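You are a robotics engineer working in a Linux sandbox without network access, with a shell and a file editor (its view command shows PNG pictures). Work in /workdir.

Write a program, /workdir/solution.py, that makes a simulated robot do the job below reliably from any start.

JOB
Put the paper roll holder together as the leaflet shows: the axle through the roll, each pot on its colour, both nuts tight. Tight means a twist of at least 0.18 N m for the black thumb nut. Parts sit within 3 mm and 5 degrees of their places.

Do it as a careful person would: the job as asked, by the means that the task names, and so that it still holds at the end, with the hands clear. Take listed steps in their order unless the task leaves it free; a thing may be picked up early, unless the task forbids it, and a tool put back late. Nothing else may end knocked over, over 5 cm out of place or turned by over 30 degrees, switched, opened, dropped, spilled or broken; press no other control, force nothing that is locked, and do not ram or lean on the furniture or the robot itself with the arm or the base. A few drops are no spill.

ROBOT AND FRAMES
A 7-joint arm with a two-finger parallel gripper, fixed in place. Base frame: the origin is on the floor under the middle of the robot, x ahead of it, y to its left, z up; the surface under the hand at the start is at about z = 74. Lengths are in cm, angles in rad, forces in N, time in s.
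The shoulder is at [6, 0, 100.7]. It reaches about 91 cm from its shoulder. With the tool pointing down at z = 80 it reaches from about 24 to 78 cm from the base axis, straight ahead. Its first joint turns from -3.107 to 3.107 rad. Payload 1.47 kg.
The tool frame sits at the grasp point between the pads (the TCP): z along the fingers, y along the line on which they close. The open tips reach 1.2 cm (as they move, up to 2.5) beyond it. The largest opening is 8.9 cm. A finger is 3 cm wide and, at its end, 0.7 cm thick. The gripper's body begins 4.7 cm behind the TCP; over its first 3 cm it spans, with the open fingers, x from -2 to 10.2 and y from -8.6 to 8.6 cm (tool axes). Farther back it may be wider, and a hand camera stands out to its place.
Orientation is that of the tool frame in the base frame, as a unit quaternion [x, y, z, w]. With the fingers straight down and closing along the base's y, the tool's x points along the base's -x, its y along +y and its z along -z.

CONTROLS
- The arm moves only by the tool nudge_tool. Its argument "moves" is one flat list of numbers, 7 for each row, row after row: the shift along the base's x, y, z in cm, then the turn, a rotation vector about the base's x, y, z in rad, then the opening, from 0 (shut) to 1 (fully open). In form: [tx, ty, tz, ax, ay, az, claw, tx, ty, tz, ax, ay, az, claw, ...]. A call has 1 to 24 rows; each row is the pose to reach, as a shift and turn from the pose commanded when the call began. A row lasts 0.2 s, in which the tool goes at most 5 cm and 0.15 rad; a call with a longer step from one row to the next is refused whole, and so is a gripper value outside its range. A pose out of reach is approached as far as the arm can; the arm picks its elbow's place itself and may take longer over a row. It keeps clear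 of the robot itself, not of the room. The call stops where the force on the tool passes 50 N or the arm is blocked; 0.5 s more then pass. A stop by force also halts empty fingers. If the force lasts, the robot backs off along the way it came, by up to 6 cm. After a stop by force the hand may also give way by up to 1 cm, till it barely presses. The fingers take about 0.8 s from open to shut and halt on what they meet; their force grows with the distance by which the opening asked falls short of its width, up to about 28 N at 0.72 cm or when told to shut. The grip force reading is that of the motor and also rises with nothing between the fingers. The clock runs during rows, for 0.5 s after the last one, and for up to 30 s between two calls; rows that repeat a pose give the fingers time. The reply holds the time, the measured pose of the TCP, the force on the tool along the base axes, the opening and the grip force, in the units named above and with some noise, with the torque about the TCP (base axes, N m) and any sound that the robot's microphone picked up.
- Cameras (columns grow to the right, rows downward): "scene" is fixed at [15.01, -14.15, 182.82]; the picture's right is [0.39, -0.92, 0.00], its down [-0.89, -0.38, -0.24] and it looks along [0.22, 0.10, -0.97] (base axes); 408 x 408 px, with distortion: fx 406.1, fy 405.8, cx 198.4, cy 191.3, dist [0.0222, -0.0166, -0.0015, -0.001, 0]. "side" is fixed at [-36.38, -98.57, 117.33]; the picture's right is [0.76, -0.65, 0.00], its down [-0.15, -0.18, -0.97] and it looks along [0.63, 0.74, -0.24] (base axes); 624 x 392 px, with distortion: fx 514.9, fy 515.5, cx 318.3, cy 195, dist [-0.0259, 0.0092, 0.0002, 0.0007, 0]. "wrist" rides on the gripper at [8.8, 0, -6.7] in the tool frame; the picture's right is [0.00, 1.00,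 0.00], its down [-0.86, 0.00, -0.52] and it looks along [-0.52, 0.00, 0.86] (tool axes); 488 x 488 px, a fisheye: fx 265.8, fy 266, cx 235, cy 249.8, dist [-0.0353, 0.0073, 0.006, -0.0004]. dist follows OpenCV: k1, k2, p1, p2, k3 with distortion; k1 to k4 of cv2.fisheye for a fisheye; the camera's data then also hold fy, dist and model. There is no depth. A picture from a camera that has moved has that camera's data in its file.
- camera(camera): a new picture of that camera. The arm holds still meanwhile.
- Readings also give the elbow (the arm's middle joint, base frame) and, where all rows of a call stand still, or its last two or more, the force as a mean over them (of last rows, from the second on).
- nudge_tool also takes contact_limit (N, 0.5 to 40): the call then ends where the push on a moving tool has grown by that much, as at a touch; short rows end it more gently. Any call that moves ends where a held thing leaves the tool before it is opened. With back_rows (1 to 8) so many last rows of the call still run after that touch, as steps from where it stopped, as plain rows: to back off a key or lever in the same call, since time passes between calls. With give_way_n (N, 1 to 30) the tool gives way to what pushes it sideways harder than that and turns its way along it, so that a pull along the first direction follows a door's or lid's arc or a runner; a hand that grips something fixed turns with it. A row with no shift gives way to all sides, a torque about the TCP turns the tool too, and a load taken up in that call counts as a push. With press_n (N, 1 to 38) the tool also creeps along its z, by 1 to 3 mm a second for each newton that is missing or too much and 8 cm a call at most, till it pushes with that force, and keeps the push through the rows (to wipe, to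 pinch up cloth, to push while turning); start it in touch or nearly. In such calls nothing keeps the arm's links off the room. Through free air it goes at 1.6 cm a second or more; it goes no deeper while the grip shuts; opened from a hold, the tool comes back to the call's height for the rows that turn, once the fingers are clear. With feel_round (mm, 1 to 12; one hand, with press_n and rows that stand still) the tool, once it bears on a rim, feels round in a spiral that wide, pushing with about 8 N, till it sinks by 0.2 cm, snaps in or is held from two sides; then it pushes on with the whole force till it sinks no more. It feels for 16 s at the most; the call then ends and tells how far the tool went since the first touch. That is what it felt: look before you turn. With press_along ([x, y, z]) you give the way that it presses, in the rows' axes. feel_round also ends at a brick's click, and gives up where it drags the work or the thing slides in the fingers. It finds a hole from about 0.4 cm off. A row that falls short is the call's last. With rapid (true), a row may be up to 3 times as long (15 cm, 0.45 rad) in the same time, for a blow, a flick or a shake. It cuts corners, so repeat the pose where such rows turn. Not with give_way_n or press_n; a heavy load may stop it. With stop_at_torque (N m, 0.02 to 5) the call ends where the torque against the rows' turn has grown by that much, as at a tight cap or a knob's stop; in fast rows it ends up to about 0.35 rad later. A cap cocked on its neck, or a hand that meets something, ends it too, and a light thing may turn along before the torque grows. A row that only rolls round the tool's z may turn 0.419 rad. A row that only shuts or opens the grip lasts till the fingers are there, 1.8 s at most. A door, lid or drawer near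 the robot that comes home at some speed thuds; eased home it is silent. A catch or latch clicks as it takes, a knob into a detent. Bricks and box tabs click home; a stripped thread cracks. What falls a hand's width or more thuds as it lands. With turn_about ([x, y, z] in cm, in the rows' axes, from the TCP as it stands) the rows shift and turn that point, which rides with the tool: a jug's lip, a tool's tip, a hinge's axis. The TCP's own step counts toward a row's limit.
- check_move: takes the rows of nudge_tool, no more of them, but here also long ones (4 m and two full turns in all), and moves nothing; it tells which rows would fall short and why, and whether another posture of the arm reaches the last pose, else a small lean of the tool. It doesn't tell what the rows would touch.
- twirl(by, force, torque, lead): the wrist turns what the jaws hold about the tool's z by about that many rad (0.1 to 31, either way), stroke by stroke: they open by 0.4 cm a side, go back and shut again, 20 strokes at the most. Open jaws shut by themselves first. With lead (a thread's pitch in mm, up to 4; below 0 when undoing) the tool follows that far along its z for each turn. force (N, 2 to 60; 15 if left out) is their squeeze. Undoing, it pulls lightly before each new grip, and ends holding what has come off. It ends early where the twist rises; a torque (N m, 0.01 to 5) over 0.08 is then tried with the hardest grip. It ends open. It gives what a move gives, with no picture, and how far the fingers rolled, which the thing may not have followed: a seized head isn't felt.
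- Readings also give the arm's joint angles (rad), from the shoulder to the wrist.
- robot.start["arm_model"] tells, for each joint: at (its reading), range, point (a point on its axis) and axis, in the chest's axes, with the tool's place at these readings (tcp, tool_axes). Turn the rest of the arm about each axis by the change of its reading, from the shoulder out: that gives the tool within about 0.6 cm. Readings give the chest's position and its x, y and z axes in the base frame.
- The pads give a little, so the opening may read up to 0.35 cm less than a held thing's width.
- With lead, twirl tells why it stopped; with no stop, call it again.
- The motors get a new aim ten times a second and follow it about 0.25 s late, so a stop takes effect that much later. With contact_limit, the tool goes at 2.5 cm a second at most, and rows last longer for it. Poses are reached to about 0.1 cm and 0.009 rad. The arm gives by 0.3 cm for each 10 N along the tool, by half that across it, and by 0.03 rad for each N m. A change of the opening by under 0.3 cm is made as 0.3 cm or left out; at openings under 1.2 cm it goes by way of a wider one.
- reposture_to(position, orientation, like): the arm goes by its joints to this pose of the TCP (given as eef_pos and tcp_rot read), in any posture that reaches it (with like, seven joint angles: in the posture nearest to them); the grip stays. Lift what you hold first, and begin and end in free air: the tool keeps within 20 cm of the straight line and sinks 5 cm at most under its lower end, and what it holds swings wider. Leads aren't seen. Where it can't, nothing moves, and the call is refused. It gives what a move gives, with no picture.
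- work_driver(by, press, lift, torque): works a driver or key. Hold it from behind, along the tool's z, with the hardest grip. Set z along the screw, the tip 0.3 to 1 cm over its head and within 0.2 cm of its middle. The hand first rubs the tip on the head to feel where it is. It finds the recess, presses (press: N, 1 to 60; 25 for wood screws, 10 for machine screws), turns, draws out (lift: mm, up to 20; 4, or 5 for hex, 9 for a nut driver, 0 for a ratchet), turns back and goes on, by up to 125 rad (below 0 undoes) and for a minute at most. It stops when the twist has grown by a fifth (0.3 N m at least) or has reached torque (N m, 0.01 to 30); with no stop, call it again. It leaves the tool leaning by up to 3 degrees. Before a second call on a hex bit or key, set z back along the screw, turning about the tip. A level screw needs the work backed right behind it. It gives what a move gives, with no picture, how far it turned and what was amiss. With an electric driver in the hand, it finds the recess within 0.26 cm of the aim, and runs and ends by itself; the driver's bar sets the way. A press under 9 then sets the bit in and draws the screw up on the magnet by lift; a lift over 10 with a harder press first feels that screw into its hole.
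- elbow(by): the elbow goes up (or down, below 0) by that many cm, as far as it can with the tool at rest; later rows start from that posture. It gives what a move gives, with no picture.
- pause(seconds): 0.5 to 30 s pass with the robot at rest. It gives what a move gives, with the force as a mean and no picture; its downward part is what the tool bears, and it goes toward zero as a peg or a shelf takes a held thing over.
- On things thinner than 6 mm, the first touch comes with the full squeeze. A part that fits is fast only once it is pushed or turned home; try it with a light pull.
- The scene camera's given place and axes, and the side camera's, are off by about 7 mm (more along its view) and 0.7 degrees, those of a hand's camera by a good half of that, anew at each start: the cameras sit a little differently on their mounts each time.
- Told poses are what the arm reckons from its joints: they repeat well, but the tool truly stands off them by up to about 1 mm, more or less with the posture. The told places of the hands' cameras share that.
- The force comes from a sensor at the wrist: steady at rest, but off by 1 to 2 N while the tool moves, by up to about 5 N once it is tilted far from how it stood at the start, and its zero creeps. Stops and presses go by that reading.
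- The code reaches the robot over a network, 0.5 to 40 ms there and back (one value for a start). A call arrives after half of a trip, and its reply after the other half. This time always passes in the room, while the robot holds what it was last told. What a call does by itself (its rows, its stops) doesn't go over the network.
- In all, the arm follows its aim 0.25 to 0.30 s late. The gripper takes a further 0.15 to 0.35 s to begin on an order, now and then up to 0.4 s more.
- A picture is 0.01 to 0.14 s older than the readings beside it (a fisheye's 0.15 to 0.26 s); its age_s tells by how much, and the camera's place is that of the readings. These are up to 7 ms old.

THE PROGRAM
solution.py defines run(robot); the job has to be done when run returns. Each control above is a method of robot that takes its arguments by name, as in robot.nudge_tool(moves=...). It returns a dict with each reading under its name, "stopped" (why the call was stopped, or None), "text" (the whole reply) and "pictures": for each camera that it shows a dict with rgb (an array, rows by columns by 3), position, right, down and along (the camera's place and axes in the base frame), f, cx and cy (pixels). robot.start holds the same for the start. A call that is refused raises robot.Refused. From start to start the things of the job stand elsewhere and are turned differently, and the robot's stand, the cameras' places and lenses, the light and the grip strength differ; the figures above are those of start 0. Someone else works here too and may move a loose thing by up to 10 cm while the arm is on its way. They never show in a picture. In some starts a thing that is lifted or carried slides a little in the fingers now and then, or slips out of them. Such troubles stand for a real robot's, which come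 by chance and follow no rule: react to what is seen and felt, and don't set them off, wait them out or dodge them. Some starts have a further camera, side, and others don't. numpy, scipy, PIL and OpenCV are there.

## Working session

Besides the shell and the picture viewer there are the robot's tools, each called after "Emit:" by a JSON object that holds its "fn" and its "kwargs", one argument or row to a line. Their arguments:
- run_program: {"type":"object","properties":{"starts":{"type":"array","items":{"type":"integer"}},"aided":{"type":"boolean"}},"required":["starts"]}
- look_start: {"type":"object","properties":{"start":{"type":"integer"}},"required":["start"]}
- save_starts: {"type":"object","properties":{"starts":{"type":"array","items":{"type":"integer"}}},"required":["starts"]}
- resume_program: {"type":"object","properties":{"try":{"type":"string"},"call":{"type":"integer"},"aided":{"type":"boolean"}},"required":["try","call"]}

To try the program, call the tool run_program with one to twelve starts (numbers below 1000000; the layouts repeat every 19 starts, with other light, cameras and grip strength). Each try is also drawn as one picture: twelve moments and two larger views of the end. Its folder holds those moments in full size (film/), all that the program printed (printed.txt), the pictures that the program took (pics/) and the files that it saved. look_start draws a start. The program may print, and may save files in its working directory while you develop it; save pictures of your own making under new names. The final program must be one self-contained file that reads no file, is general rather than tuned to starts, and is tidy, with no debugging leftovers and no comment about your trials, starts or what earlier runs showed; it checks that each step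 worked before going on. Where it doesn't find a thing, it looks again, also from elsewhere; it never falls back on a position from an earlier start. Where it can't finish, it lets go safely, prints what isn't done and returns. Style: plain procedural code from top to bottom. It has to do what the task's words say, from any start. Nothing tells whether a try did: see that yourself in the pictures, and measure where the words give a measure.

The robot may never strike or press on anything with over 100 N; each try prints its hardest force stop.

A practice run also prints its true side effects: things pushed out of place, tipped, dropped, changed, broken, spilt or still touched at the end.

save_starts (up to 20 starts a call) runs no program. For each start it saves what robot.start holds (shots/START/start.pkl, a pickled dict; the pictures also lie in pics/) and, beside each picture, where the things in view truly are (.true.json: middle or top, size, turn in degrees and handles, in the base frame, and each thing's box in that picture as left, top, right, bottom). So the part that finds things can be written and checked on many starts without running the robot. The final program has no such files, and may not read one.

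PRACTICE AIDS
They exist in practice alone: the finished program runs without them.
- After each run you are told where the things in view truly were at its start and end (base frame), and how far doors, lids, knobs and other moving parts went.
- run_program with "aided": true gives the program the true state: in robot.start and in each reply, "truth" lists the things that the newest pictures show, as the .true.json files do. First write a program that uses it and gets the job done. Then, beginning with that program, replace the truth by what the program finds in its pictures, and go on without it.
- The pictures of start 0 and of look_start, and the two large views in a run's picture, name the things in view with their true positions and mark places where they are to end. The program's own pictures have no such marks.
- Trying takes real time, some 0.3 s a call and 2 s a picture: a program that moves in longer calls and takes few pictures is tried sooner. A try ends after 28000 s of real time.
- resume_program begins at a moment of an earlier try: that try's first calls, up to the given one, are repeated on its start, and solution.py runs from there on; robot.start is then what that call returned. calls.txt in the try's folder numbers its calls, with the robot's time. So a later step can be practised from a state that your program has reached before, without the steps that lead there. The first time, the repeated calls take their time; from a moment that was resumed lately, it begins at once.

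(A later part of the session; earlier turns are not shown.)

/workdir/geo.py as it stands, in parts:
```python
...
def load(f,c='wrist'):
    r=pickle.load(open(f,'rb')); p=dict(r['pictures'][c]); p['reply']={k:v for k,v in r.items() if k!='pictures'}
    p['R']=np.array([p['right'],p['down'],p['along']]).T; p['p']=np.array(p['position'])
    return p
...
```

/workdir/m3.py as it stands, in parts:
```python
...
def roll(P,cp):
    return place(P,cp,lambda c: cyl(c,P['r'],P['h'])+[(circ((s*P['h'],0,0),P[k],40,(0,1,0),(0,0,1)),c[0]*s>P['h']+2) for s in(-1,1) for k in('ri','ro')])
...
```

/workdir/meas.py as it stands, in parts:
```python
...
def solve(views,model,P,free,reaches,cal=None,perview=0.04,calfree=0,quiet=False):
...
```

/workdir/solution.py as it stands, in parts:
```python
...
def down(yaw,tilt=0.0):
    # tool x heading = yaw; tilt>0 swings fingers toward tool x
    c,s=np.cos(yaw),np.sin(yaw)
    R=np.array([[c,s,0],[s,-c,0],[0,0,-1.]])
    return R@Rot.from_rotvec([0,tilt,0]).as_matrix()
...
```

View /workdir/v/a.png

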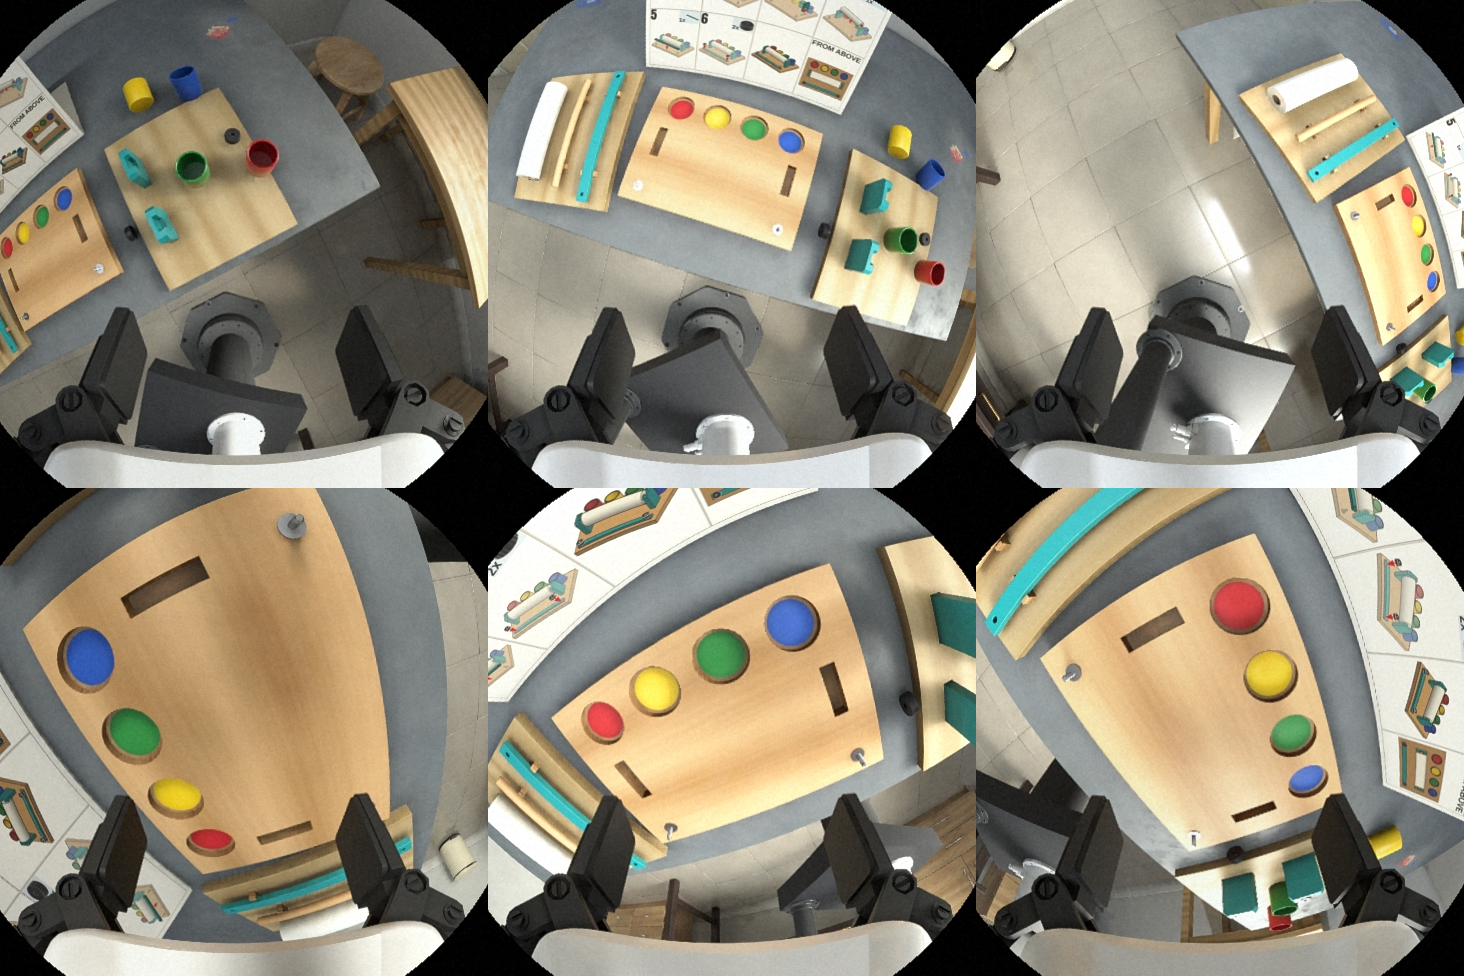

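```bash
cd /workdir; mkdir -p src; cat > src/s1_base.py <<'E'
"""Puts the paper roll holder together: pots, cheeks, roll on its axle, guide bar, thumb nuts.

Lengths are in cm, angles in rad, and a pose is a 4 x 4 matrix in the robot's base frame.
Each thing has a small model. It is found by its colour in the hand camera's pictures and
then measured by fitting the model's edges to the edges in the pictures.
"""
from functools import lru_cache
from itertools import product

import cv2
import numpy as np
from scipy.spatial import ConvexHull
from scipy.spatial.transform import Rotation

X, Y, Z = np.eye(3)
PI = np.pi

# The kit. Places on the base are counted from the middle of its top.
BASE_THICK, BOARD_THICK = 2.3, 1.8
RECESS_X = {"red": -10.5, "yellow": -3.5, "green": 3.5, "blue": 10.5}
RECESS_Y, RECESS_DEPTH = 7.6, 0.9
SLOT_X, SLOT_DEPTH = 12.0, 1.2
STUD_X, STUD_Y, STUD_HEIGHT, WASHER = 12.6, -8.8, 2.0, 0.08
POT_RADIUS, POT_HEIGHT = 2.5, 5.6
CHEEK_THICK, CHEEK_WIDTH, CHEEK_HEIGHT, NOTCH_DEPTH = 1.6, 5.6, 8.6, 3.25
ROLL_RADIUS, CORE_RADIUS, ROLL_LENGTH = 2.8, 1.0, 21.0
AXLE_RADIUS, AXLE_LENGTH = 0.8, 23.8
BAR_LENGTH, BAR_WIDTH, BAR_THICK = 28.0, 2.2, 1.0
NUT_RADIUS, NUT_HEIGHT = 1.4, 1.3

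POTS = [colour + " pot" for colour in RECESS_X]
CHEEKS = ["first cheek", "second cheek"]
NUTS = ["first nut", "second nut"]
PAINTS = ["red", "yellow", "green", "blue", "teal", "wood", "white", "dark"]

# The robot.
FULL_OPENING = 8.9
SHOULDER = np.array([6.0, 0.0, 100.7])
CAMERA_POST = np.array([-8.3, 17.5])
WRIST_BEHIND = 24.7

state = {}      # the robot, its last reading, the pose and opening last asked for, and so on
places = {}     # name -> pose of each thing that is known and not in the hand
held = {}       # name -> pose in the tool frame of what the hand carries


class Stuck(Exception):
    """A step cannot go on."""


# ---------------------------------------------------------------- poses

def shift(x=0.0, y=0.0, z=0.0):
    pose = np.eye(4)
    pose[:3, 3] = x, y, z
    return pose


def turn(vector):
    """The pose that turns by a rotation vector."""
    pose = np.eye(4)
    pose[:3, :3] = cv2.Rodrigues(np.array(vector, float))[0]
    return pose


def turn_of(pose):
    return Rotation.from_matrix(pose[:3, :3]).as_rotvec()


def moved(pose, step, spin=(0, 0, 0)):
    """The pose shifted, and turned about its own origin, in the axes of its parent frame."""
    result = turn(spin) @ pose
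    result[:3, 3] = pose[:3, 3] + step
    return result


def between(start, end, share):
    return moved(start, share * (end - start)[:3, 3], share * turn_of(end @ inverse(start)))


def inverse(pose):
    return np.linalg.inv(pose)


def carry(pose, points):
    return np.asarray(points, float) @ pose[:3, :3].T + pose[:3, 3]


def length(vectors):
    return np.linalg.norm(vectors, axis=-1)


def unit(vectors):
    return vectors / (length(vectors)[..., None] + 1e-12)


def wrap(angle):
    return (angle + PI) % (2 * PI) - PI


def heading(vector):
    return np.arctan2(vector[1], vector[0])


def bearing(pose):
    return heading(pose[:3, 3] - SHOULDER)


def gap(one, other):
    return length((one - other)[:3, 3])


def tool_down(yaw, tilt=0.0):
    """Fingers down with the camera towards yaw; a tilt swings the fingers that way too."""
    return turn(yaw * Z) @ turn(PI * X) @ turn(tilt * Y)


# ---------------------------------------------------------------- models
# An edge sample is a row: point, tangent, the normals of its two faces, sharp, paint.
# A sharp edge shows wherever one of its faces does; any other only in the outline.

def circle(radius, x=0.0, y=0.0, corners=36):
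    angles = np.arange(corners) * 2 * PI / corners
    return np.c_[x + radius * np.cos(angles), y + radius * np.sin(angles)]


def rectangle(along, across, x=0.0, y=0.0):
    return np.array([(-1, -1), (1, -1), (1, 1), (-1, 1)]) * (along / 2, across / 2) + (x, y)


def edge(start, end, one, other, spacing, sharp=True, paint=None):
    start, end = np.array(start, float), np.array(end, float)
    count = max(1, round(length(end - start) / spacing))
    points = start + (np.arange(count)[:, None] + 0.5) / count * (end - start)
    rest = np.r_[unit(end - start), one, other, sharp, PAINTS.index(paint) if paint else -1]
    return np.c_[points, np.tile(rest, (count, 1))]


def sides(profile):
    """Start, end and outward normal of each side of an anticlockwise profile."""
    ends = np.roll(profile, -1, axis=0)
    return [(a, b, unit(np.array([b[1] - a[1], a[0] - b[0], 0]))) for a, b in zip(profile, ends)]


def rim(profile, z, spacing, up=1.0, inward=0.0):
    """The rim of an opening in a flat face, seen from the side that up and inward point to."""
    return np.vstack([edge((*a, z), (*b, z), up * Z - inward * out, up * Z - inward * out, spacing)
                      for a, b, out in sides(profile)])


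def patch(profile, z, paint):
    """The outline of a flat patch of paint."""
    return np.vstack([edge((*a, z), (*b, z), Z + 0.1 * out, 0.1 * out - Z, 1.0, False, paint)
                      for a, b, out in sides(profile)])


def placed(edges, frame):
    directions = edges[:, 3:12].reshape(-1, 3) @ frame[:3, :3].T
    return np.c_[carry(frame, edges[:, :3]), directions.reshape(-1, 9), edges[:, 12:]]


def planes_of(corners):
    return np.unique(ConvexHull(corners).equations.round(4), axis=0)


def prism(profile, low, high, paint, spacing, frame=np.eye(4), more=()):
    """The model of a convex prism along z, with further edges, all turned by frame."""
    walls = sides(profile)
    edges = list(more)
    for (a, b, out), before in zip(walls, walls[-1:] + walls):
        edges.append(edge((*a, high), (*b, high), Z, out, spacing, True, paint))
        edges.append(edge((*a, low), (*b, low), -Z, out, spacing, True, paint))
        edges.append(edge((*a, low), (*a, high), before[2], out, spacing, len(walls) < 9, paint))
    edges = placed(np.vstack(edges), frame)
    corners = carry(frame, [(*corner, z) for corner in profile for z in (low, high)])
    cloud = np.vstack([corners, edges[:, :3]])
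    cloud = cloud[np.unique((cloud / 0.6).round(), axis=0, return_index=True)[1]]
    return {"edges": edges, "solids": [planes_of(corners)], "corners": corners, "cloud": cloud}


def base_model():
    more = []
    for colour, x in RECESS_X.items():
        disc = circle(2.19, x, RECESS_Y)
        more += [rim(circle(2.55, x, RECESS_Y), 0, 0.5), patch(disc, -RECESS_DEPTH, colour),
                 rim(disc, -RECESS_DEPTH, 0.5, 0.2, RECESS_DEPTH)]
    for side in (-1, 1):
        more += [rim(rectangle(1.63, 5.63, side * SLOT_X), 0, 0.35),
                 rim(circle(0.92, side * STUD_X, STUD_Y, 24), WASHER, 0.5)]
    model = prism(rectangle(32, 23), -BASE_THICK, 0, "wood", 0.9, more=more)
    model["edges"][model["edges"][:, 2] < -1, 12] = False
    for side in (-1, 1):
        stud = prism(circle(0.3, side * STUD_X, STUD_Y, 8), 0, STUD_HEIGHT, None, 1.0)
        model["solids"] += stud["solids"]
    return model


def cheek_model():
    """Its notch opens upwards and to +x."""
    top, face, back = CHEEK_HEIGHT / 2, CHEEK_THICK / 2, -0.15
    half = [(CHEEK_WIDTH / 2, -top), (CHEEK_WIDTH / 2, top - 0.8), (2.2, top)]
    profile = np.array(half + [(-y, z) for y, z in half[::-1]])
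    model = prism(profile, -face, face, "teal", 0.3, turn(2 * PI / 3 * unit(X + Y + Z)))
    x, y, z = model["edges"][:, :3].T
    floor = top - NOTCH_DEPTH
    notch = [edge((back, -1.2, top), (back, 1.2, top), Z, Z, 0.15),
             edge((face, -0.84, floor), (face, 0.84, floor), X, X, 0.2)]
    for side in (-1, 1):
        notch += [edge((back, side * 1.2, top), (face, side * 1.2, top), Z, Z, 0.15),
                  edge((face, side * 0.84, floor), (face, side * 0.84, top - 0.85), X, X, 0.2)]
    model["edges"] = np.vstack([model["edges"][~((x > 0) & (abs(y) < 1.3) & (z > 0))]] + notch)
    return model


def make_models():
    lying = turn(PI / 2 * Y)
    mouth = [rim(circle(2.2), POT_HEIGHT / 2, 0.5)]
    core = [rim(circle(CORE_RADIUS, corners=24), side * ROLL_LENGTH / 2, 0.5, side) for side in (-1, 1)]
    holes = [rim(circle(0.36, x, 0, 16), side * BAR_THICK / 2, 0.5, side)
             for x in (-STUD_X, STUD_X) for side in (-1, 1)]
    bore = [rim(circle(0.33, corners=12), side * NUT_HEIGHT / 2, 0.5, side) for side in (-1, 1)]
    board = prism(rectangle(30, 25), -BOARD_THICK, 0, "wood", 1.0)
    wedge = np.array([(-9.65, 0), (9.65, 0), (0, 26.5)])
    models = {
        "base": base_model(), "roll board": board, "parts board": board,
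        "leaflet": prism(wedge, -21, 21, "white", 1.0, turn(PI / 2 * X)),
        "roll": prism(circle(ROLL_RADIUS, corners=48), -ROLL_LENGTH / 2, ROLL_LENGTH / 2, "white", 0.5,
                      lying, core),
        "axle": prism(circle(AXLE_RADIUS, corners=24), -AXLE_LENGTH / 2, AXLE_LENGTH / 2, "wood", 0.4, lying),
        "bar": prism(rectangle(BAR_LENGTH, BAR_WIDTH), -BAR_THICK / 2, BAR_THICK / 2, "teal", 0.4, more=holes),
    }
    for colour in RECESS_X:
        models[colour + " pot"] = prism(circle(POT_RADIUS, corners=48), -POT_HEIGHT / 2, POT_HEIGHT / 2,
                                        colour, 0.3, more=mouth)
    for cheek, nut in zip(CHEEKS, NUTS):
        models[cheek] = cheek_model()
        models[nut] = prism(circle(NUT_RADIUS), -NUT_HEIGHT / 2, NUT_HEIGHT / 2, "dark", 0.25, more=bore)
    return models


MODELS = make_models()


def kind_of(name):
    return name.split()[-1]


def tip_reach(opening):
    """How far the finger tips reach beyond the TCP at an opening."""
    return np.sqrt(5.5 ** 2 - (3.5465 - (FULL_OPENING - opening) / 2) ** 2) - 3.004


@lru_cache(maxsize=None)
def hand_parts(opening):
    """Surface points of the hand's convex parts in the tool frame; the finger blades come first."""
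    inner, tip = opening / 2, tip_reach(opening)
    elbow = max(inner + 4.2, 6.3)
    finger = [((-1.5, 1.5, inner, inner + 0.7, tip), (-1.5, 1.5, inner, inner + 1.3, tip - 3.9), 0.5),
              ((-1.5, 1.5, inner, inner + 1.6, tip - 3.9), (-1.5, 1.5, inner, inner + 3.3, tip - 5.8), 0.9),
              ((-1.5, 1.5, inner, inner + 3.3, tip - 5.8), (-1.5, 1.5, 1.0, elbow, -6.5), 1.2),
              ((-1.5, 1.5, 1.0, elbow, -6.5), (-1.5, 1.5, 1.0, elbow, -8.5), 1.5)]
    body = [((-2.7, 2.7, -5.3, 5.3, -4.7), (-3.75, 3.75, -4.5, 4.5, -15.0), 1.4),
            ((7.2, 10.2, -1.7, 1.7, -5.3), (7.2, 11.8, -1.7, 1.7, -8.2), 1.0),
            ((3.0, 11.8, -1.7, 1.7, -8.2), (3.0, 11.0, -1.7, 1.7, -12.0), 1.8),
            ((-5.6, -3.0, -2.0, 2.0, -7.5), (-5.6, -3.0, -2.0, 2.0, -12.5), 1.8),
            ((-4.0, 4.0, -4.0, 4.0, -15.0), (-4.5, 4.5, -4.5, 4.5, -29.0), 3.0)]
    parts = []
    for (front, back, spacing), side in list(product(finger, (1, -1))) + list(product(body, (1,))):
        sizes = (front[1] - front[0], back[3] - back[2], front[4] - back[4])
        grid = np.array(list(product(*[np.linspace(0, 1, 2 + int(abs(size) / spacing)) for size in sizes])))
        a, b, c = grid[((grid == 0) | (grid == 1)).any(axis=1)].T
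        x0, x1, y0, y1, z = (np.array(front) + c[:, None] * (np.array(back) - front)).T
        parts.append(np.c_[x0 + a * (x1 - x0), side * (y0 + b * (y1 - y0)), z])
    return parts


def hand_cloud(opening):
    return np.vstack(hand_parts(round(opening, 1)))


def distance_to(name, pose, points):
    """Distance of each point from a thing; below zero inside it, and rather too small than too great."""
    local = carry(inverse(pose), points)
    corners = MODELS[name]["corners"]
    rough = np.maximum(local - corners.max(axis=0), corners.min(axis=0) - local).max(axis=1)
    near = rough < 4
    if near.any():
        rough[near] = np.min([(local[near] @ planes[:, :3].T + planes[:, 3]).max(axis=1)
                              for planes in MODELS[name]["solids"]], axis=0)
    return rough


def clearance(points, but=()):
    """The least distance from the points to the table and the known things; the leaflet counts as nearer."""
    least = points[:, 2].min() - state["table"]
    low = points[points[:, 2] < state["table"] + 16]
    for name, pose in places.items():
        if name == "leaflet":
            least = min(least, distance_to(name, pose, points).min() - 0.7)
        elif name not in but and len(low):
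            least = min(least, distance_to(name, pose, low).min())
    return least
E
cat > src/s2_arm.py <<'E'


# ---------------------------------------------------------------- the arm

def arm_at(joints):
    """Each joint's place and axis, and the tool's pose, at these joint angles."""
    model, chain = state["arm"], state["chest"]
    points, axes = [], []
    for point, axis, angle, start in zip(model["point"], model["axis"], joints, model["at"]):
        points.append(chain[:3, :3] @ point + chain[:3, 3])
        axes.append(chain[:3, :3] @ axis)
        joint = turn(np.multiply(axis, angle - start))
        joint[:3, 3] = point - joint[:3, :3] @ point
        chain = chain @ joint
    tool = shift(*model["tcp"])
    tool[:3, :3] = np.transpose(model["tool_axes"])
    return np.array(points), np.array(axes), chain @ tool


def solve_arm(pose, swivel):
    """Joint angles that give a tool pose with the third joint at swivel, or None."""
    first = bearing(pose @ shift(z=-WRIST_BEHIND))
    joints = np.array([first, 0.2, swivel, 1.6, 0.0, 1.2, wrap(first - heading(pose[:3, 1]) - PI / 2)])
    for _ in range(30):
        points, axes, tool = arm_at(joints)
        error = np.r_[(pose - tool)[:3, 3] / 30, turn_of(pose @ inverse(tool))]
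        if abs(error).max() < 1e-3:
            joints[6] = wrap(joints[6])
            return joints
        jacobian = np.vstack([np.cross(axes, tool[:3, 3] - points).T / 30, axes.T])
        jacobian[:, 2] = 0
        step = np.linalg.solve(jacobian.T @ jacobian + 1e-3 * np.eye(7), jacobian.T @ error)
        joints += step * min(1, 0.5 / abs(step).max())
    return None


def within_reach(pose):
    wrist = carry(pose, -WRIST_BEHIND * Z)
    return 24 < length(wrist - SHOULDER) < 71 and length((wrist - SHOULDER)[:2]) > 17


def posture_for(pose):
    """Joint angles for a tool pose, elbow up, off the joints' ends and the camera's post; or None."""
    if not within_reach(pose):
        return None
    low, high = np.transpose(state["arm"]["range"])
    for swivel in (0.0, -0.4, 0.4, -0.8, 0.8):
        joints = solve_arm(pose, swivel)
        if joints is None:
            return None
        if length(arm_at(joints)[0][3, :2] - CAMERA_POST) > 13:
            return joints if (joints > low + 0.15).all() and (joints < high - 0.15).all() else None
    return None


def tool_pose():
    """The tool's pose as last measured."""
    pose = shift(*state["reading"]["eef_pos"])
    pose[:3, :3] = Rotation.from_quat(state["reading"]["tcp_rot"]).as_matrix()
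    return pose


def command(control, aim, **arguments):
    """Runs one of the robot's controls; aim is where it should leave the tool, if that is known."""
    reading = getattr(state["robot"], control)(**arguments)
    state["reading"] = reading
    state["aim"] = tool_pose()
    if aim is not None and not reading["stopped"] and gap(aim, state["aim"]) < 0.6:
        state["aim"] = aim
    return reading["stopped"]


def follow(poses, **options):
    """Sends one row for each tool pose; gives why the robot stopped, or None."""
    start, rows = state["aim"], []
    for pose in poses:
        rows += [*(pose - start)[:3, 3], *turn_of(pose @ inverse(start)), state["opening"] / FULL_OPENING]
    return command("nudge_tool", poses[-1], moves=[float(value) for value in rows], **options)


def move(pose, step=3.0, **options):
    """Moves the tool in a straight line, step cm a row; gives why the robot stopped, or None."""
    start = state["aim"]
    count = int(max(gap(pose, start) / step, length(turn_of(pose @ inverse(start))) / 0.12)) + 1
    poses = [between(start, pose, (row + 1) / count) for row in range(count)]
    for first in range(0, count, 24):
        stopped = follow(poses[first:first + 24], **options)
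        if stopped:
            return stopped
    return None


def move_by(step, rate=3.0, **options):
    return move(moved(state["aim"], step), rate, **options)


def set_opening(opening):
    """Opens or shuts the fingers; gives the opening that they then have."""
    state["opening"] = float(np.clip(opening, 0, FULL_OPENING))
    follow([state["aim"]] * 2)
    return state["reading"]["opening"]


def room_at(pose, but=()):
    """Clearance of the hand and its load with the tool at a pose."""
    clouds = [hand_cloud(state["reading"]["opening"])]
    clouds += [carry(grip, MODELS[name]["cloud"]) for name, grip in held.items()]
    return clearance(carry(pose, np.vstack(clouds)), but)


def room_along(start, end):
    """Clearance along a straight move, which may be as tight as it likes next to its start."""
    count = int(gap(start, end) / 1.5) + 1
    allowed = max(0.0, 1.5 - room_at(start))
    return min(room_at(between(start, end, share)) + allowed for share in np.linspace(0, 1, count + 1)[1:])


def lifted(pose, height, pull):
    """The pose raised until hand and load are height above the table, and drawn in towards the robot."""
    clouds = [hand_cloud(state["reading"]["opening"])]
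    clouds += [carry(grip, MODELS[name]["cloud"]) for name, grip in held.items()]
    rise = max(0.0, state["table"] + height - carry(pose, np.vstack(clouds))[:, 2].min())
    outward = (pose[:3, 3] - SHOULDER) * (1, 1, 0)
    return moved(pose, rise * Z - unit(outward) * min(pull, max(0.0, length(outward) - 38)))


def find_way(goal):
    """The lowest free way to a pose: up, across by the joints, and down. None if there is none."""
    ways = sorted(product((5, 8, 11, 14, 19, 30), (0, 8, 16, 28), (0, 8, 16, 28)),
                  key=lambda way: way[0] + 0.3 * (way[1] + way[2]))
    legs = {}
    for height, *pulls in ways:
        for end, (pose, pull) in enumerate(zip((state["aim"], goal), pulls)):
            if (end, height, pull) not in legs:
                via = lifted(pose, height, pull)
                joints = posture_for(via)
                free = joints is not None and room_at(via) > 1.4 and room_along(pose, via) > 1.2
                legs[end, height, pull] = (via, joints) if free else None
        first, last = legs[0, height, pulls[0]], legs[1, height, pulls[1]]
        if first and last:
            count = int(abs((last[1] - first[1]) * (3, 3, 2, 3, 1, 1, 0.8)).max() / 0.1) + 2
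            if all(room_at(arm_at(joints)[2]) > 1.4 for joints in np.linspace(first[1], last[1], count)):
                return first, last
    return None


def swing(pose, joints):
    """Goes to a pose by the joints, or straight if the robot refuses that."""
    try:
        return command("reposture_to", pose, position=pose[:3, 3].tolist(), like=joints.tolist(),
                       orientation=Rotation.from_matrix(pose[:3, :3]).as_quat().tolist())
    except state["robot"].Refused:
        return move(pose)


def travel(goal):
    """Takes the tool to a pose in free air; tells whether it got there."""
    way = find_way(goal)
    if way is None:
        return False
    (start, first), (end, last) = way
    if gap(start, state["aim"]) > 0.3 and move(start):
        return False
    count = int(abs((last - first) * (1, 1, 1, 1, 0.5, 0.5, 0.2)).max() / 0.55) + 1
    for joints in np.linspace(first, last, count + 1)[1:-1]:
        if swing(arm_at(joints)[2], joints):
            return False
    if swing(end, last) or (gap(end, goal) > 0.01 and move(goal)):
        return False
    return gap(tool_pose(), goal) < 0.6


def begin(robot):
    chest = shift(*robot.start["chest position"])
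    chest[:3, :3] = np.transpose(robot.start["chest axes"])
    state.update(robot=robot, reading=robot.start, arm=robot.start["arm_model"], chest=chest,
                 opening=FULL_OPENING, table=74.0, mount=np.eye(4))
    state["aim"] = tool_pose()
E
cat > src/mech.py <<'E'

np.set_printoptions(precision=2,suppress=True,linewidth=200)
import pickle
def tr(n,k=0): return [t for t in state['truth'] if n in t['name']][k]
def tp(t,dz=0): return shift(*t['centre'])@shift(z=dz)@turn(np.radians(t['yaw'])*Z)
def say(tag):
    r=state['reading']; print(tag,'t%.0f'%r['time'],np.array(r['eef_pos']),'F',np.array(r['contact_force']),'M',np.array(r['moment']),'w',r['opening'],r['gripper_force'],r['stopped'],flush=True)
LOG=open('log.txt','w')
_command=command
def command(control,aim,**a):
    s=_command(control,aim,**a); LOG.write('%s %s\n   %s\n'%(control,{k:v for k,v in a.items() if k!='moves'},state['reading']['text'].replace('\n',' | '))); LOG.flush(); return s
def snap(n):
    command('pause',state['aim'],seconds=0.5)
    r=state['robot'].camera(camera='wrist'); d=dict(r); d.update({k:v for k,v in state['reading'].items() if k not in d}); pickle.dump(d,open(n+'.pkl','wb'))
    return r
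def mgo(p):
    ok=travel(p)
    if not ok: say('TRAVEL FAILED'); print(p)
def setup(robot):
    begin(robot); state['truth']=robot.start['truth']
    places['base']=tp(tr('holder base')); places['base'][2,3]=76.3
    for c in RECESS_X: places[c+' pot']=tp(tr(c))
    for k in (0,1): places[CHEEKS[k]]=tp(tr('cheek',k)); places[NUTS[k]]=tp(tr('nut',k))
    places['roll']=tp(tr('paper roll')); places['axle']=tp(tr('axle')); places['bar']=tp(tr('guide bar'))
    places['leaflet']=shift(places['base'][0,3]+25,places['base'][1,3],74)
    places['parts board']=between(places[CHEEKS[0]],places[CHEEKS[1]],.5)@shift(7.5,0,0)@turn(PI/2*Z); places['parts board'][2,3]=75.8
    places['roll board']=places['axle']@shift(0,1,-1.8)
def take(name,g,w):
    set_opening(w); mgo(moved(g,7*Z)); snap(name+'_pre'); move(g,1.5,contact_limit=10); say('down'); set_opening(0); say('shut')
    held[name]=inverse(state['aim'])@places.pop(name)
def drop(name,w):
    places[name]=state['aim']@held.pop(name); set_opening(w); say('open'); move_by(7*Z); snap(name+'_done')
def insert(name,goal,depth,feel=3):
    g=goal@inverse(held[name]); mgo(moved(g,(depth+3)*Z)); move(moved(g,(depth+.6)*Z)); snap(name+'_hover'); say('hover %s'%g[:3,3])
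    s=move(moved(g,-0.3*Z),0.3,contact_limit=5); say('touch')
    if tool_pose()[2,3]>g[2,3]+0.3:
        follow([state['aim']]*3,press_n=12,feel_round=feel); say('feel'); print(state['reading']['text'][:400])
    snap(name+'_in')
def run(robot):
    setup(robot); B=places['base']; by=heading(B[:3,0])
    for c,err in zip(RECESS_X,(0,0.1,0.2,0)):
        n=c+' pot'; p=places[n]
        yaw=min((by,by+PI),key=lambda a:abs(wrap(a-1.0)))
        g=shift(*p[:3,3])@shift(z=2.2)@tool_down(max([bearing(p)+a for a in (0,.5,-.5,1,-1,1.5,-1.5)],key=lambda a:min(1,clearance(carry(shift(*p[:3,3])@shift(z=2.2)@tool_down(a),hand_cloud(7)),[n]))))
        print(n); take(n,g,7); move_by(3*Z)
        goal=shift(*carry(B,(RECESS_X[c]+err,RECESS_Y,POT_HEIGHT/2-RECESS_DEPTH)))@tool_down(yaw)@shift(z=-2.2)@held[n]
        insert(n,goal,0.9); drop(n,6.2)
    for k,n in enumerate(CHEEKS):
        p=places[n]; print(n)
        g=p@shift(z=4.3)@tool_down(PI/2); 
        if abs(wrap(heading(g[:3,0])-bearing(g)))>PI/2: g=g@turn(PI*Z)
        take(n,g,4); move_by(3*Z,0.6); say('lift')
        side=(1,-1)[k]
        goal=B@shift(side*SLOT_X,0,4.3-1.2)@turn((PI if side>0 else 0)*Z)
        insert(n,goal,1.2); drop(n,4)
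    mgo(shift(*B[:3,3])@shift(0,0,18)@tool_down(0.3)); snap('end')
E
cat src/s1_base.py src/s2_arm.py src/mech.py > solution.py
python3 - <<'E'
import sys,pickle,time; sys.path.insert(0,'/workdir')
t=time.time()
import solution as s, numpy as np
print(time.time()-t)
st=pickle.load(open('/workdir/shots/9/start.pkl','rb'))
class R: start=st
s.begin(R)
for p in [s.shift(40,10,80)@s.tool_down(0.3), s.shift(25,-15,80)@s.tool_down(-0.3),s.shift(75,10,80)@s.tool_down(0.3),s.shift(75,10,80)@s.tool_down(0.3,.5),s.shift(40,10,80)@s.tool_down(1.8,.8),s.shift(40,10,80)@s.tool_down(-2.5,-.8)]:
    t=time.time(); print(s.posture_for(p),time.time()-t)
print({k:(len(m['edges']),len(m['cloud'])) for k,m in s.MODELS.items()},len(s.hand_cloud(5)))
P=s.arm_at(st['joint angles'])[0]; print(P, np.linalg.norm(np.diff(P,axis=0),axis=1))
E
```

```text
0.6479651927947998
[ 0.29 -0.05  0.    2.66  0.    0.53 -0.01] 0.004874706268310547
None 0.0044443607330322266
[ 0.14  1.02  0.    0.97 -0.    1.15 -0.16] 0.004330635070800781
[ 0.15  0.72  0.    1.71  0.32  0.23 -0.44] 0.00447392463684082
[-0.11  0.18  0.    2.47  0.9   1.04 -2.61] 0.004227876663208008
None 2.0742416381835938e-05
{'base': (824, 552), 'roll board': (228, 236), 'parts board': (228, 236), 'leaflet': (276, 280), 'roll': (2160, 1232), 'axle': (1488, 328), 'bar': (376, 224), 'red pot': (1044, 280), 'yellow pot': (1044, 280), 'green pot': (1044, 280), 'blue pot': (1044, 280), 'first cheek': (265, 102), 'first nut': (276, 54), 'second cheek': (265, 102), 'second nut': (276, 54)} 1346
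[[  6.     0.   100.7 ]
 [  6.     0.   100.7 ]
 [  4.2   -2.73 129.82]
 [  6.97   1.69 130.4 ]
 [ 25.4   31.11 125.13]
 [ 25.4   31.11 125.13]
 [ 29.47  37.55 115.44]] [ 0.   29.3   5.25 35.12  0.   12.33]
```

```bash
cd /workdir; python3 - <<'E'
import sys,pickle,time; sys.path.insert(0,'/workdir')
import solution as s, numpy as np
st=pickle.load(open('/workdir/shots/9/start.pkl','rb'))
class R: start=st
s.begin(R)
for z in (78,82,90):
  for p in [s.shift(25,-15,z)@s.tool_down(-0.3),s.shift(26,-11,z)@s.tool_down(-0.3),s.shift(28,-12,z)@s.tool_down(-0.3),s.shift(26,-11,z)@s.tool_down(-0.5,-.2)]:
    q=s.solve_arm(p,0); print(p[:3,3],q, None if q is None else s.arm_at(q)[0][3], s.posture_for(p))
E
cat runs/005_start8/printed.txt | head -30
```

```text
[ 25. -15.  78.] [-0.67 -0.36  0.    3.05  0.    0.46 -0.37] [  1.66   3.43 129.95] None
[ 26. -11.  78.] [-0.5  -0.43  0.    3.09  0.    0.48 -0.2 ] [ -0.5    3.58 129.52] None
[ 28. -12.  78.] [-0.5  -0.33  0.    3.02  0.    0.45 -0.2 ] [  2.1    2.13 130.13] None
[ 26. -11.  78.] [-0.5  -0.26  0.    2.92 -0.    0.69 -0.  ] [  3.73   1.25 130.35] [-0.5  -0.26  0.    2.92 -0.    0.69 -0.  ]
[ 25. -15.  82.] [-0.67 -0.56  0.    3.02  0.    0.68 -0.37] [ -2.66   6.84 128.34] [-0.36 -0.59 -0.4   3.01 -0.34  0.71 -0.14]
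[ 26. -11.  82.] [-0.5  -0.63  0.    3.06  0.    0.72 -0.2 ] [ -5.51   6.34 127.41] None
[ 28. -12.  82.] [-0.5  -0.51  0.    2.99  0.    0.67 -0.2 ] [ -2.62   4.7  128.8 ] [-0.5  -0.51  0.    2.99  0.    0.67 -0.2 ]
[ 26. -11.  82.] [-0.5  -0.42  0.    2.89 -0.    0.88 -0.  ] [ -0.29   3.46 129.58] [-0.5  -0.42  0.    2.89 -0.    0.88 -0.  ]
[ 25. -15.  90.] [-0.67 -0.78  0.    2.88  0.    1.04 -0.37] [ -7.29  10.5  125.18] [-0.27 -0.84 -0.4   2.87 -0.33  1.09 -0.09]
[ 26. -11.  90.] [-0.5  -0.86  0.    2.91  0.    1.08 -0.2 ] [-10.35   9.   123.89] [-0.1  -0.91 -0.4   2.9  -0.35  1.14  0.1 ]
[ 28. -12.  90.] [-0.5  -0.74  0.    2.86  0.    1.02 -0.2 ] [ -7.9    7.59 125.9 ] [-0.1  -0.79 -0.4   2.85 -0.32  1.07  0.07]
[ 26. -11.  90.] [-0.5  -0.62  0.    2.76 -0.    1.2  -0.  ] [ -5.18   6.15 127.59] [-0.08 -0.67 -0.4   2.75 -0.23  1.23  0.22]
refused it found no way there; nothing moved
```

```bash
cd /workdir; python3 - <<'E'
import re
s=open('src/s2_arm.py').read()
s=s.replace("""    low, high = np.transpose(state["arm"]["range"])
""","""    spare = np.array([0.15, 0.15, 0.15, 0.07, 0.15, 0.15, 0.2])
    low, high = np.transpose(state["arm"]["range"]) + (spare, -spare)
""").replace("(joints > low + 0.15).all() and (joints < high - 0.15).all()","(joints > low).all() and (joints < high).all()")
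open('src/s2_arm.py','w').write(s)
E
cat src/s1_base.py src/s2_arm.py src/mech.py > solution.py; python3 -c "
import json,glob
for f in glob.glob('shots/9/pics/*.true.json'): print(f,[t['name'] for t in json.load(open(f))['things']])"
```

```text
shots/9/pics/000_wrist.true.json ['roll holder base', 'slotted holder cheek', 'slotted holder cheek', 'green crayon pot', 'red crayon pot', 'blue crayon pot', 'yellow crayon pot', 'drawing paper roll', 'wooden roll axle', 'paper guide bar', 'black thumb nut', 'black thumb nut', 'paper roll board']
shots/9/pics/000_side.true.json ['roll holder base', 'slotted holder cheek', 'slotted holder cheek', 'green crayon pot', 'red crayon pot', 'blue crayon pot', 'yellow crayon pot', 'drawing paper roll', 'wooden roll axle', 'paper guide bar', 'black thumb nut', 'black thumb nut', 'paper roll board']
shots/9/pics/000_scene.true.json ['roll holder base', 'slotted holder cheek', 'slotted holder cheek', 'green crayon pot', 'red crayon pot', 'blue crayon pot', 'yellow crayon pot', 'drawing paper roll', 'wooden roll axle', 'paper guide bar', 'black thumb nut', 'black thumb nut', 'paper roll board']
```

Emit:
{"fn": "run_program", "kwargs": {
  "starts": [9],
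  "aided": true
}}

```text
start 9: the program ran to its end; ended at 186 s after 134 calls; force stops 0; side effects: none; picture: runs/006_start9/film.png
truly, at the start (base frame, cm): roll holder base middle [41.4, 13.5, 76.1], turned -90.0 degrees; slotted holder cheek middle [35.5, -10.7, 78.9], turned -91.0 degrees; slotted holder cheek middle [46.5, -10.9, 78.9], turned -91.0 degrees; green crayon pot middle [26.0, -11.5, 78.6], turned -49.0 degrees; red crayon pot middle [38.4, -22.8, 78.6], turned 137.0 degrees; blue crayon pot middle [49.4, -17.4, 78.6], turned 4.0 degrees; yellow crayon pot middle [51.8, -26.0, 78.6], turned 150.0 degrees; drawing paper roll middle [41.3, 53.3, 78.0], turned -5.0 degrees; wooden roll axle middle [40.5, 45.1, 77.6], turned -5.0 degrees; paper guide bar middle [39.9, 38.1, 77.1], turned -5.0 degrees; black thumb nut middle [32.3, -17.4, 76.4], turned -91.0 degrees; black thumb nut middle [34.1, -6.0, 76.4], turned -101.0 degrees; paper roll board middle [40.6, 46.1, 75.6], turned -95.0 degrees
truly, at the end (base frame, cm): roll holder base middle [41.3, 13.5, 76.1], turned -90.0 degrees; slotted holder cheek middle [35.7, -9.3, 79.3], turned -115.0 degrees; slotted holder cheek middle [45.0, -15.1, 78.9], turned -115.0 degrees; green crayon pot middle [48.9, 9.9, 78.1], turned 71.0 degrees; red crayon pot middle [49.0, 24.1, 78.1], turned -91.0 degrees; blue crayon pot middle [49.0, 2.9, 78.1], turned 145.0 degrees; yellow crayon pot middle [49.0, 16.9, 78.1], turned -90.0 degrees; drawing paper roll middle [41.3, 53.3, 78.0], turned -5.0 degrees; wooden roll axle middle [40.5, 45.1, 77.6], turned -5.0 degrees; paper guide bar middle [39.9, 38.1, 77.1], turned -5.0 degrees; black thumb nut middle [29.5, -15.3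, 76.4], turned -115.0 degrees; black thumb nut middle [35.8, -5.5, 76.4], turned -126.0 degrees; paper roll holder leaflet middle [69.7, 12.0, 87.3], turned -87.0 degrees; paper roll board middle [40.6, 46.1, 75.6], turned -95.0 degrees; holder parts board middle [36.4, -19.4, 74.9], turned -115.0 degrees
 3.   81.92] F [-0.4 -0.3  0. ] M [ 0.05 -0.04  0.01] w 4.91 25.7 None
touch t111 [49.06  2.99 80.84] F [-0.3 -0.1  0.9] M [ 0.   -0.03  0.01] w 4.91 26.0 stopped in row 6: the force on the tool changed by as much as was asked; the commanded pose now lies on the row's line, as far along as the tool got
feel t124 [49.15  2.85 80.43] F [-0.7  0.1  1.5] M [ 0.03 -0.04  0.01] w 4.91 25.8 stopped in row 3: it sank and bears again, or is held from two sides; the commanded pose is now the measured one
time: 123.6
eef_pos: [49.15, 2.85, 80.43]
tcp_rot: [0.696, 0.718, -0.014, -0.007]
contact_force: [-0.7, 0.1, 1.5]
mean force: [-0.4, -1.0, 8.14]
moment: [0.03, -0.04, 0.01]
opening: 4.91
gripper_force: 25.8
joint angles: [-0.126, 0.175, 0.192, 2.349, -0.072, 0.653, -1.48]
elbow: [16.2, -0.3, 128.71]
joints allow a turn about the tool's z of: [4.712, -1.571]
the tool went since the first touch: [0.
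open t126 [49.15  2.84 80.43] F [-0.4 -0.1  0.6] M [ 0.03 -0.04  0.  ] w 6.19 0.0 None
first cheek
down t136 [ 35.52 -10.74  83.22] F [0.2 0.4 0.5] M [-0.06  0.03  0.01] w 4.0 0.1 None
shut t138 [ 35.51 -10.73  83.19] F [0.1 0.4 0.6] M [-0.06  0.03  0.01] w 1.61 26.4 None
lift t139 [ 35.5  -10.68  86.23] F [ 0.   0.2 -0.1] M [-0.03  0.04  0.01] w 1.61 25.7 None
TRAVEL FAILED t139 [ 35.5  -10.68  86.23] F [ 0.   0.2 -0.1] M [-0.03  0.04  0.01] w 1.61 25.7 None
[[-1.   0.   0.  41.4]
 [ 0.   1.   0.   1.5]
 [-0.   0.  -1.  87.9]
 [ 0.   0.   0.   1. ]]
hover [41.4  1.5 83.7] t142 [36.94 -7.87 86.05] F [-0.1  0.1  0.3] M [-0.01 -0.01  0.  ] w 0.0 20.2 None
touch t151 [41.42  1.49 83.37] F [ 0.2 -0.1 -0.2] M [0.01 0.03 0.01] w 0.0 20.3 None
open t153 [41.44  1.49 83.36] F [-0.2  0.1  0.2] M [-0.01 -0.03  0.  ] w 4.0 0.0 None
second cheek
TRAVEL FAILED t156 [41.39  1.48 90.45] F [-0.1  0.   0.4] M [ 0.01 -0.01  0.  ] w 4.0 0.1 None
[[  1.    -0.02  -0.    46.5 ]
 [ -0.02  -1.    -0.   -10.9 ]
 [  0.     0.    -1.    90.2 ]
 [  0.     0.     0.     1.  ]]
down t165 [ 46.52 -10.93  83.15] F [-0.3  0.   0.4] M [ 0.01 -0.04  0.  ] w 4.0 0.1 None
shut t167 [ 46.53 -10.92  83.15] F [-0.3  0.1  0.4] M [-0.01 -0.04  0.  ] w 0.0 20.8 None
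lift t168 [ 46.53 -10.91  86.17] F [0.1 0.2 0.4] M [-0.02  0.02  0.  ] w 0.0 21.3 None
hover [41.4 25.5 83.7] t177 [41.37 25.54 85.54] F [-0.2 -0.2  0.4] M [ 0.04 -0.02  0.  ] w 0.0 20.6 None
touch t179 [41.42 25.47 83.4 ] F [0.1 0.1 0.4] M [0.   0.04 0.01] w 0.0 21.1 None
open t182 [41.43 25.47 83.42] F [0.  0.  0.4] M [0.01 0.01 0.01] w 4.0 0.1 None
```

```bash
cd /workdir; head -c 5000 runs/006_start9/printed.txt | cut -c1-260; grep -n "feel_round" -A1 runs/006_start9/log.txt | cut -c1-1200; grep -n -A2 "contact_limit': 5" runs/006_start9/log.txt | tail -8 | cut -c1-500; ls runs/006_start9
```

```text
red pot
down t12 [ 38.46 -22.77  80.81] F [-0.4  0.   0. ] M [ 0.   -0.06  0.01] w 6.99 0.0 None
shut t14 [ 38.45 -22.77  80.81] F [-0.4  0.3  0.3] M [-0.04 -0.06  0.  ] w 4.97 25.6 None
hover [49.  24.  80.4] t25 [49.01 24.01 82.  ] F [-0.1  0.3  0.2] M [-0.04 -0.01  0.  ] w 4.89 23.7 None
touch t27 [49.04 23.95 80.35] F [-0.4  0.1  0.5] M [-0.03 -0.02  0.01] w 4.89 23.9 stopped in row 6: the force on the tool changed by as much as was asked; the commanded pose now lies on the row's line, as far along as the tool got
open t29 [49.04 23.96 80.35] F [-0.4  0.5  0. ] M [-0.07 -0.06  0.01] w 6.19 0.1 None
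yellow pot
down t43 [ 51.77 -26.    80.77] F [-0.3  0.1  0.4] M [-0.02 -0.05  0.  ] w 6.99 0.1 None
shut t45 [ 51.77 -26.02  80.78] F [-0.5  0.7  0. ] M [-0.1  -0.06  0.01] w 4.89 26.0 None
hover [49.  16.9 80.4] t55 [49.   16.89 81.9 ] F [-0.1  0.4  0.1] M [-0.06 -0.01  0.01] w 4.89 25.7 None
touch t57 [49.04 16.96 80.29] F [0.  0.6 0.9] M [-0.08 -0.02  0.02] w 4.89 25.8 stopped in row 6: the force on the tool changed by as much as was asked; the commanded pose now lies on the row's line, as far along as the tool got
open t60 [49.04 16.96 80.29] F [0.  0.7 0.4] M [-0.1  -0.01  0.01] w 6.19 0.0 None
green pot
down t71 [ 26.01 -11.45  80.79] F [ 0.1 -0.2  0.6] M [0.04 0.03 0.01] w 6.99 0.1 None
shut t73 [ 26.01 -11.46  80.82] F [-0.2  0.2  0.6] M [-0.02 -0.02  0.  ] w 4.97 25.1 None
hover [49.   9.8 80.4] t82 [49.    9.8  81.95] F [-0.5  0.1 -0.1] M [-0.03 -0.06  0.01] w 4.97 26.1 None
touch t84 [49.06  9.94 80.28] F [-0.4  2.7  1.4] M [ 0.04 -0.01  0.  ] w 4.97 25.2 stopped in row 6: the force on the tool changed by as much as was asked; the commanded pose now lies on the row's line, as far along as the tool got
open t86 [49.03  9.8  80.29] F [0.  0.1 0.3] M [0.   0.02 0.01] w 6.16 0.1 None
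blue pot
down t99 [ 49.41 -17.4   80.77] F [-0.5  0.3  0.5] M [-0.04 -0.07  0.  ] w 6.97 0.0 None
shut t101 [ 49.43 -17.39  80.87] F [-0.7  0.5  2.6] M [-0.03  0.01 -0.01] w 4.91 25.3 None
hover [49.   3.  80.4] t109 [48.99  3.   81.92] F [-0.4 -0.3  0. ] M [ 0.05 -0.04  0.01] w 4.91 25.7 None
touch t111 [49.06  2.99 80.84] F [-0.3 -0.1  0.9] M [ 0.   -0.03  0.01] w 4.91 26.0 stopped in row 6: the force on the tool changed by as much as was asked; the commanded pose now lies on the row's line, as far along as the tool got
feel t124 [49.15  2.85 80.43] F [-0.7  0.1  1.5] M [ 0.03 -0.04  0.01] w 4.91 25.8 stopped in row 3: it sank and bears again, or is held from two sides; the commanded pose is now the measured one
time: 123.6
eef_pos: [49.15, 2.85, 80.43]
tcp_rot: [0.696, 0.718, -0.014, -0.007]
contact_force: [-0.7, 0.1, 1.5]
mean force: [-0.4, -1.0, 8.14]
moment: [0.03, -0.04, 0.01]
opening: 4.91
gripper_force: 25.8
joint angles: [-0.126, 0.175, 0.192, 2.349, -0.072, 0.653, -1.48]
elbow: [16.2, -0.3, 128.71]
joints allow a turn about the tool's z of: [4.712, -1.571]
the tool went since the first touch: [0.
open t126 [49.15  2.84 80.43] F [-0.4 -0.1  0.6] M [ 0.03 -0.04  0.  ] w 6.19 0.0 None
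first cheek
down t136 [ 35.52 -10.74  83.22] F [0.2 0.4 0.5] M [-0.06  0.03  0.01] w 4.0 0.1 None
shut t138 [ 35.51 -10.73  83.19] F [0.1 0.4 0.6] M [-0.06  0.03  0.01] w 1.61 26.4 None
lift t139 [ 35.5  -10.68  86.23] F [ 0.   0.2 -0.1] M [-0.03  0.04  0.01] w 1.61 25.7 None
TRAVEL FAILED t139 [ 35.5  -10.68  86.23] F [ 0.   0.2 -0.1] M [-0.03  0.04  0.01] w 1.61 25.7 None
[[-1.   0.   0.  41.4]
 [ 0.   1.   0.   1.5]
 [-0.   0.  -1.  87.9]
 [ 0.   0.   0.   1. ]]
hover [41.4  1.5 83.7] t142 [36.94 -7.87 86.05] F [-0.1  0.1  0.3] M [-0.01 -0.01  0.  ] w 0.0 20.2 None
touch t151 [41.42  1.49 83.37] F [ 0.2 -0.1 -0.2] M [0.01 0.03 0.01] w 0.0 20.3 None
open t153 [41.44  1.49 83.36] F [-0.2  0.1  0.2] M [-0.01 -0.03  0.  ] w 4.0 0.0 None
second cheek
TRAVEL FAILED t156 [41.39  1.48 90.45] F [-0.1  0.   0.4] M [ 0.01 -0.01  0.  ] w 4.0 0.1 None
[[  1.    -0.02  -0.    46.5 ]
 [ -0.02  -1.    -0.   -10.9 ]
 [  0.     0.    -1.    90.2 ]
 [  0.     0.     0.     1.  ]]
down t165 [ 46.52 -10.93  83.15] F [-0.3  0.   0.4] M [ 0.01 -0.04  0.  ] w 4.0 0.1 None
shut t167 [ 46.53 -10.92  83.15] F [-0.3  0.1  0.4] M [-0.01 -0.04  0.  ] w 0.0 20.8 None
lift t168 [ 46.53 -10.91  86.17] F [0.1 0.2 0.4] M [-0.02  0.02  0.  ] w 0.0 21.3 None
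hover [41.4 25.5 83.7] t177 [41.37 25.54 85.54] F [-0.2 -0.2  0.4] M [ 0.04 -0.02  0.  ] w 0.0 20.6 None
touch t179 [41.42 25.47 83.4 ] F [0.1 0.1 0.4] M [0.   0.04 0.01] w 0.0 21.1 None
open t182 [41.43 25.47 83.42] F [0.  0.  0.4] M [0.01 0.01 0.01] w 4.0 0.1 None
143:nudge_tool {'press_n': 12, 'feel_round': 3}
144-   time: 123.6 | eef_pos: [49.15, 2.85, 80.43] | tcp_rot: [0.696, 0.718, -0.014, -0.007] | contact_force: [-0.7, 0.1, 1.5] | mean force: [-0.4, -1.0, 8.14] | moment: [0.03, -0.04, 0.01] | opening: 4.91 | gripper_force: 25.8 | joint angles: [-0.126, 0.175, 0.192, 2.349, -0.072, 0.653, -1.48] | elbow: [16.2, -0.3, 128.71] | joints allow a turn about the tool's z of: [4.712, -1.571] | the tool went since the first touch: [0.07, -0.15, -0.42] | chest position: [-0.0, -0.0, 100.7] | chest axes: [[1.0, 0.0, 0.0], [0.0, 1.0, 0.0], [0.0, 0.0, 1.0]] | stopped in row 3: it sank and bears again, or is held from two sides; the commanded pose is now the measured one
170-   time: 147.8 | eef_pos: [39.92, -1.62, 84.26] | tcp_rot: [-0.388, 0.922, 0.0, -0.002] | contact_force: [-0.3, 0.1, 0.6] | moment: [0.0, -0.03, 0.0] | opening: 0.0 | gripper_force: 20.5 | joint angles: [-0.579, -0.258, 0.55, 2.669, 0.204, 0.709, 2.143] | elbow: [4.89, 3.98, 130.2] | joints allow a turn about the tool's z of: [1.571, -5.411] | chest position: [-0.0, -0.0, 100.7] | chest axes: [[1.0, 0.0, 0.0], [0.0, 1.0, 0.0], [0.0, 0.0, 1.0]]
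171:nudge_tool {'contact_limit': 5}
172-   time: 150.8 | eef_pos: [41.42, 1.49, 83.37] | tcp_rot: [-0.002, 1.0, 0.001, -0.002] | contact_force: [0.2, -0.1, -0.2] | moment: [0.01, 0.03, 0.01] | opening: 0.0 | gripper_force: 20.3 | joint angles: [-0.672, -0.195, 0.73, 2.627, 0.209, 0.679, 3.023] | elbow: [6.7, 3.91, 130.21] | joints allow a turn about the tool's z of: [0.698, -6.283] | chest position: [-0.0, -0.0, 100.7] | chest axes: [[1.0, 0.0, 0.0], [0.0, 1.0, 0.0], [0.0, 0.0, 1.0]]
173-pause {'seconds': 0.5}
--
205:nudge_tool {'contact_limit': 5}
206-   time: 178.9 | eef_pos: [41.42, 25.47, 83.4] | tcp_rot: [1.0, 0.0, -0.001, -0.001] | contact_force: [0.1, 0.1, 0.4] | moment: [0.0, 0.04, 0.01] | opening: 0.0 | gripper_force: 21.1 | joint angles: [0.576, 0.098, 0.047, 2.346, -0.003, 0.698, 0.625] | elbow: [12.59, 4.59, 129.39] | joints allow a turn about the tool's z of: [2.443, -3.665] | chest position: [-0.0, -0.0, 100.7] | chest axes: [[1.0, 0.0, 0.0], [0.0, 1.0, 0.0], [0.0, 0.0, 1.0]]
207-pause {'seconds': 0.5}
blue pot_done.pkl
blue pot_hover.pkl
blue pot_in.pkl
blue pot_pre.pkl
calls.txt
end.pkl
film
film.png
first cheek_done.pkl
first cheek_hover.pkl
first cheek_in.pkl
first cheek_pre.pkl
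green pot_done.pkl
green pot_hover.pkl
green pot_in.pkl
green pot_pre.pkl
log.txt
pics
printed.txt
red pot_done.pkl
red pot_hover.pkl
red pot_in.pkl
red pot_pre.pkl
second cheek_done.pkl
second cheek_hover.pkl
second cheek_in.pkl
second cheek_pre.pkl
solution.py
yellow pot_done.pkl
yellow pot_hover.pkl
yellow pot_in.pkl
yellow pot_pre.pkl
```

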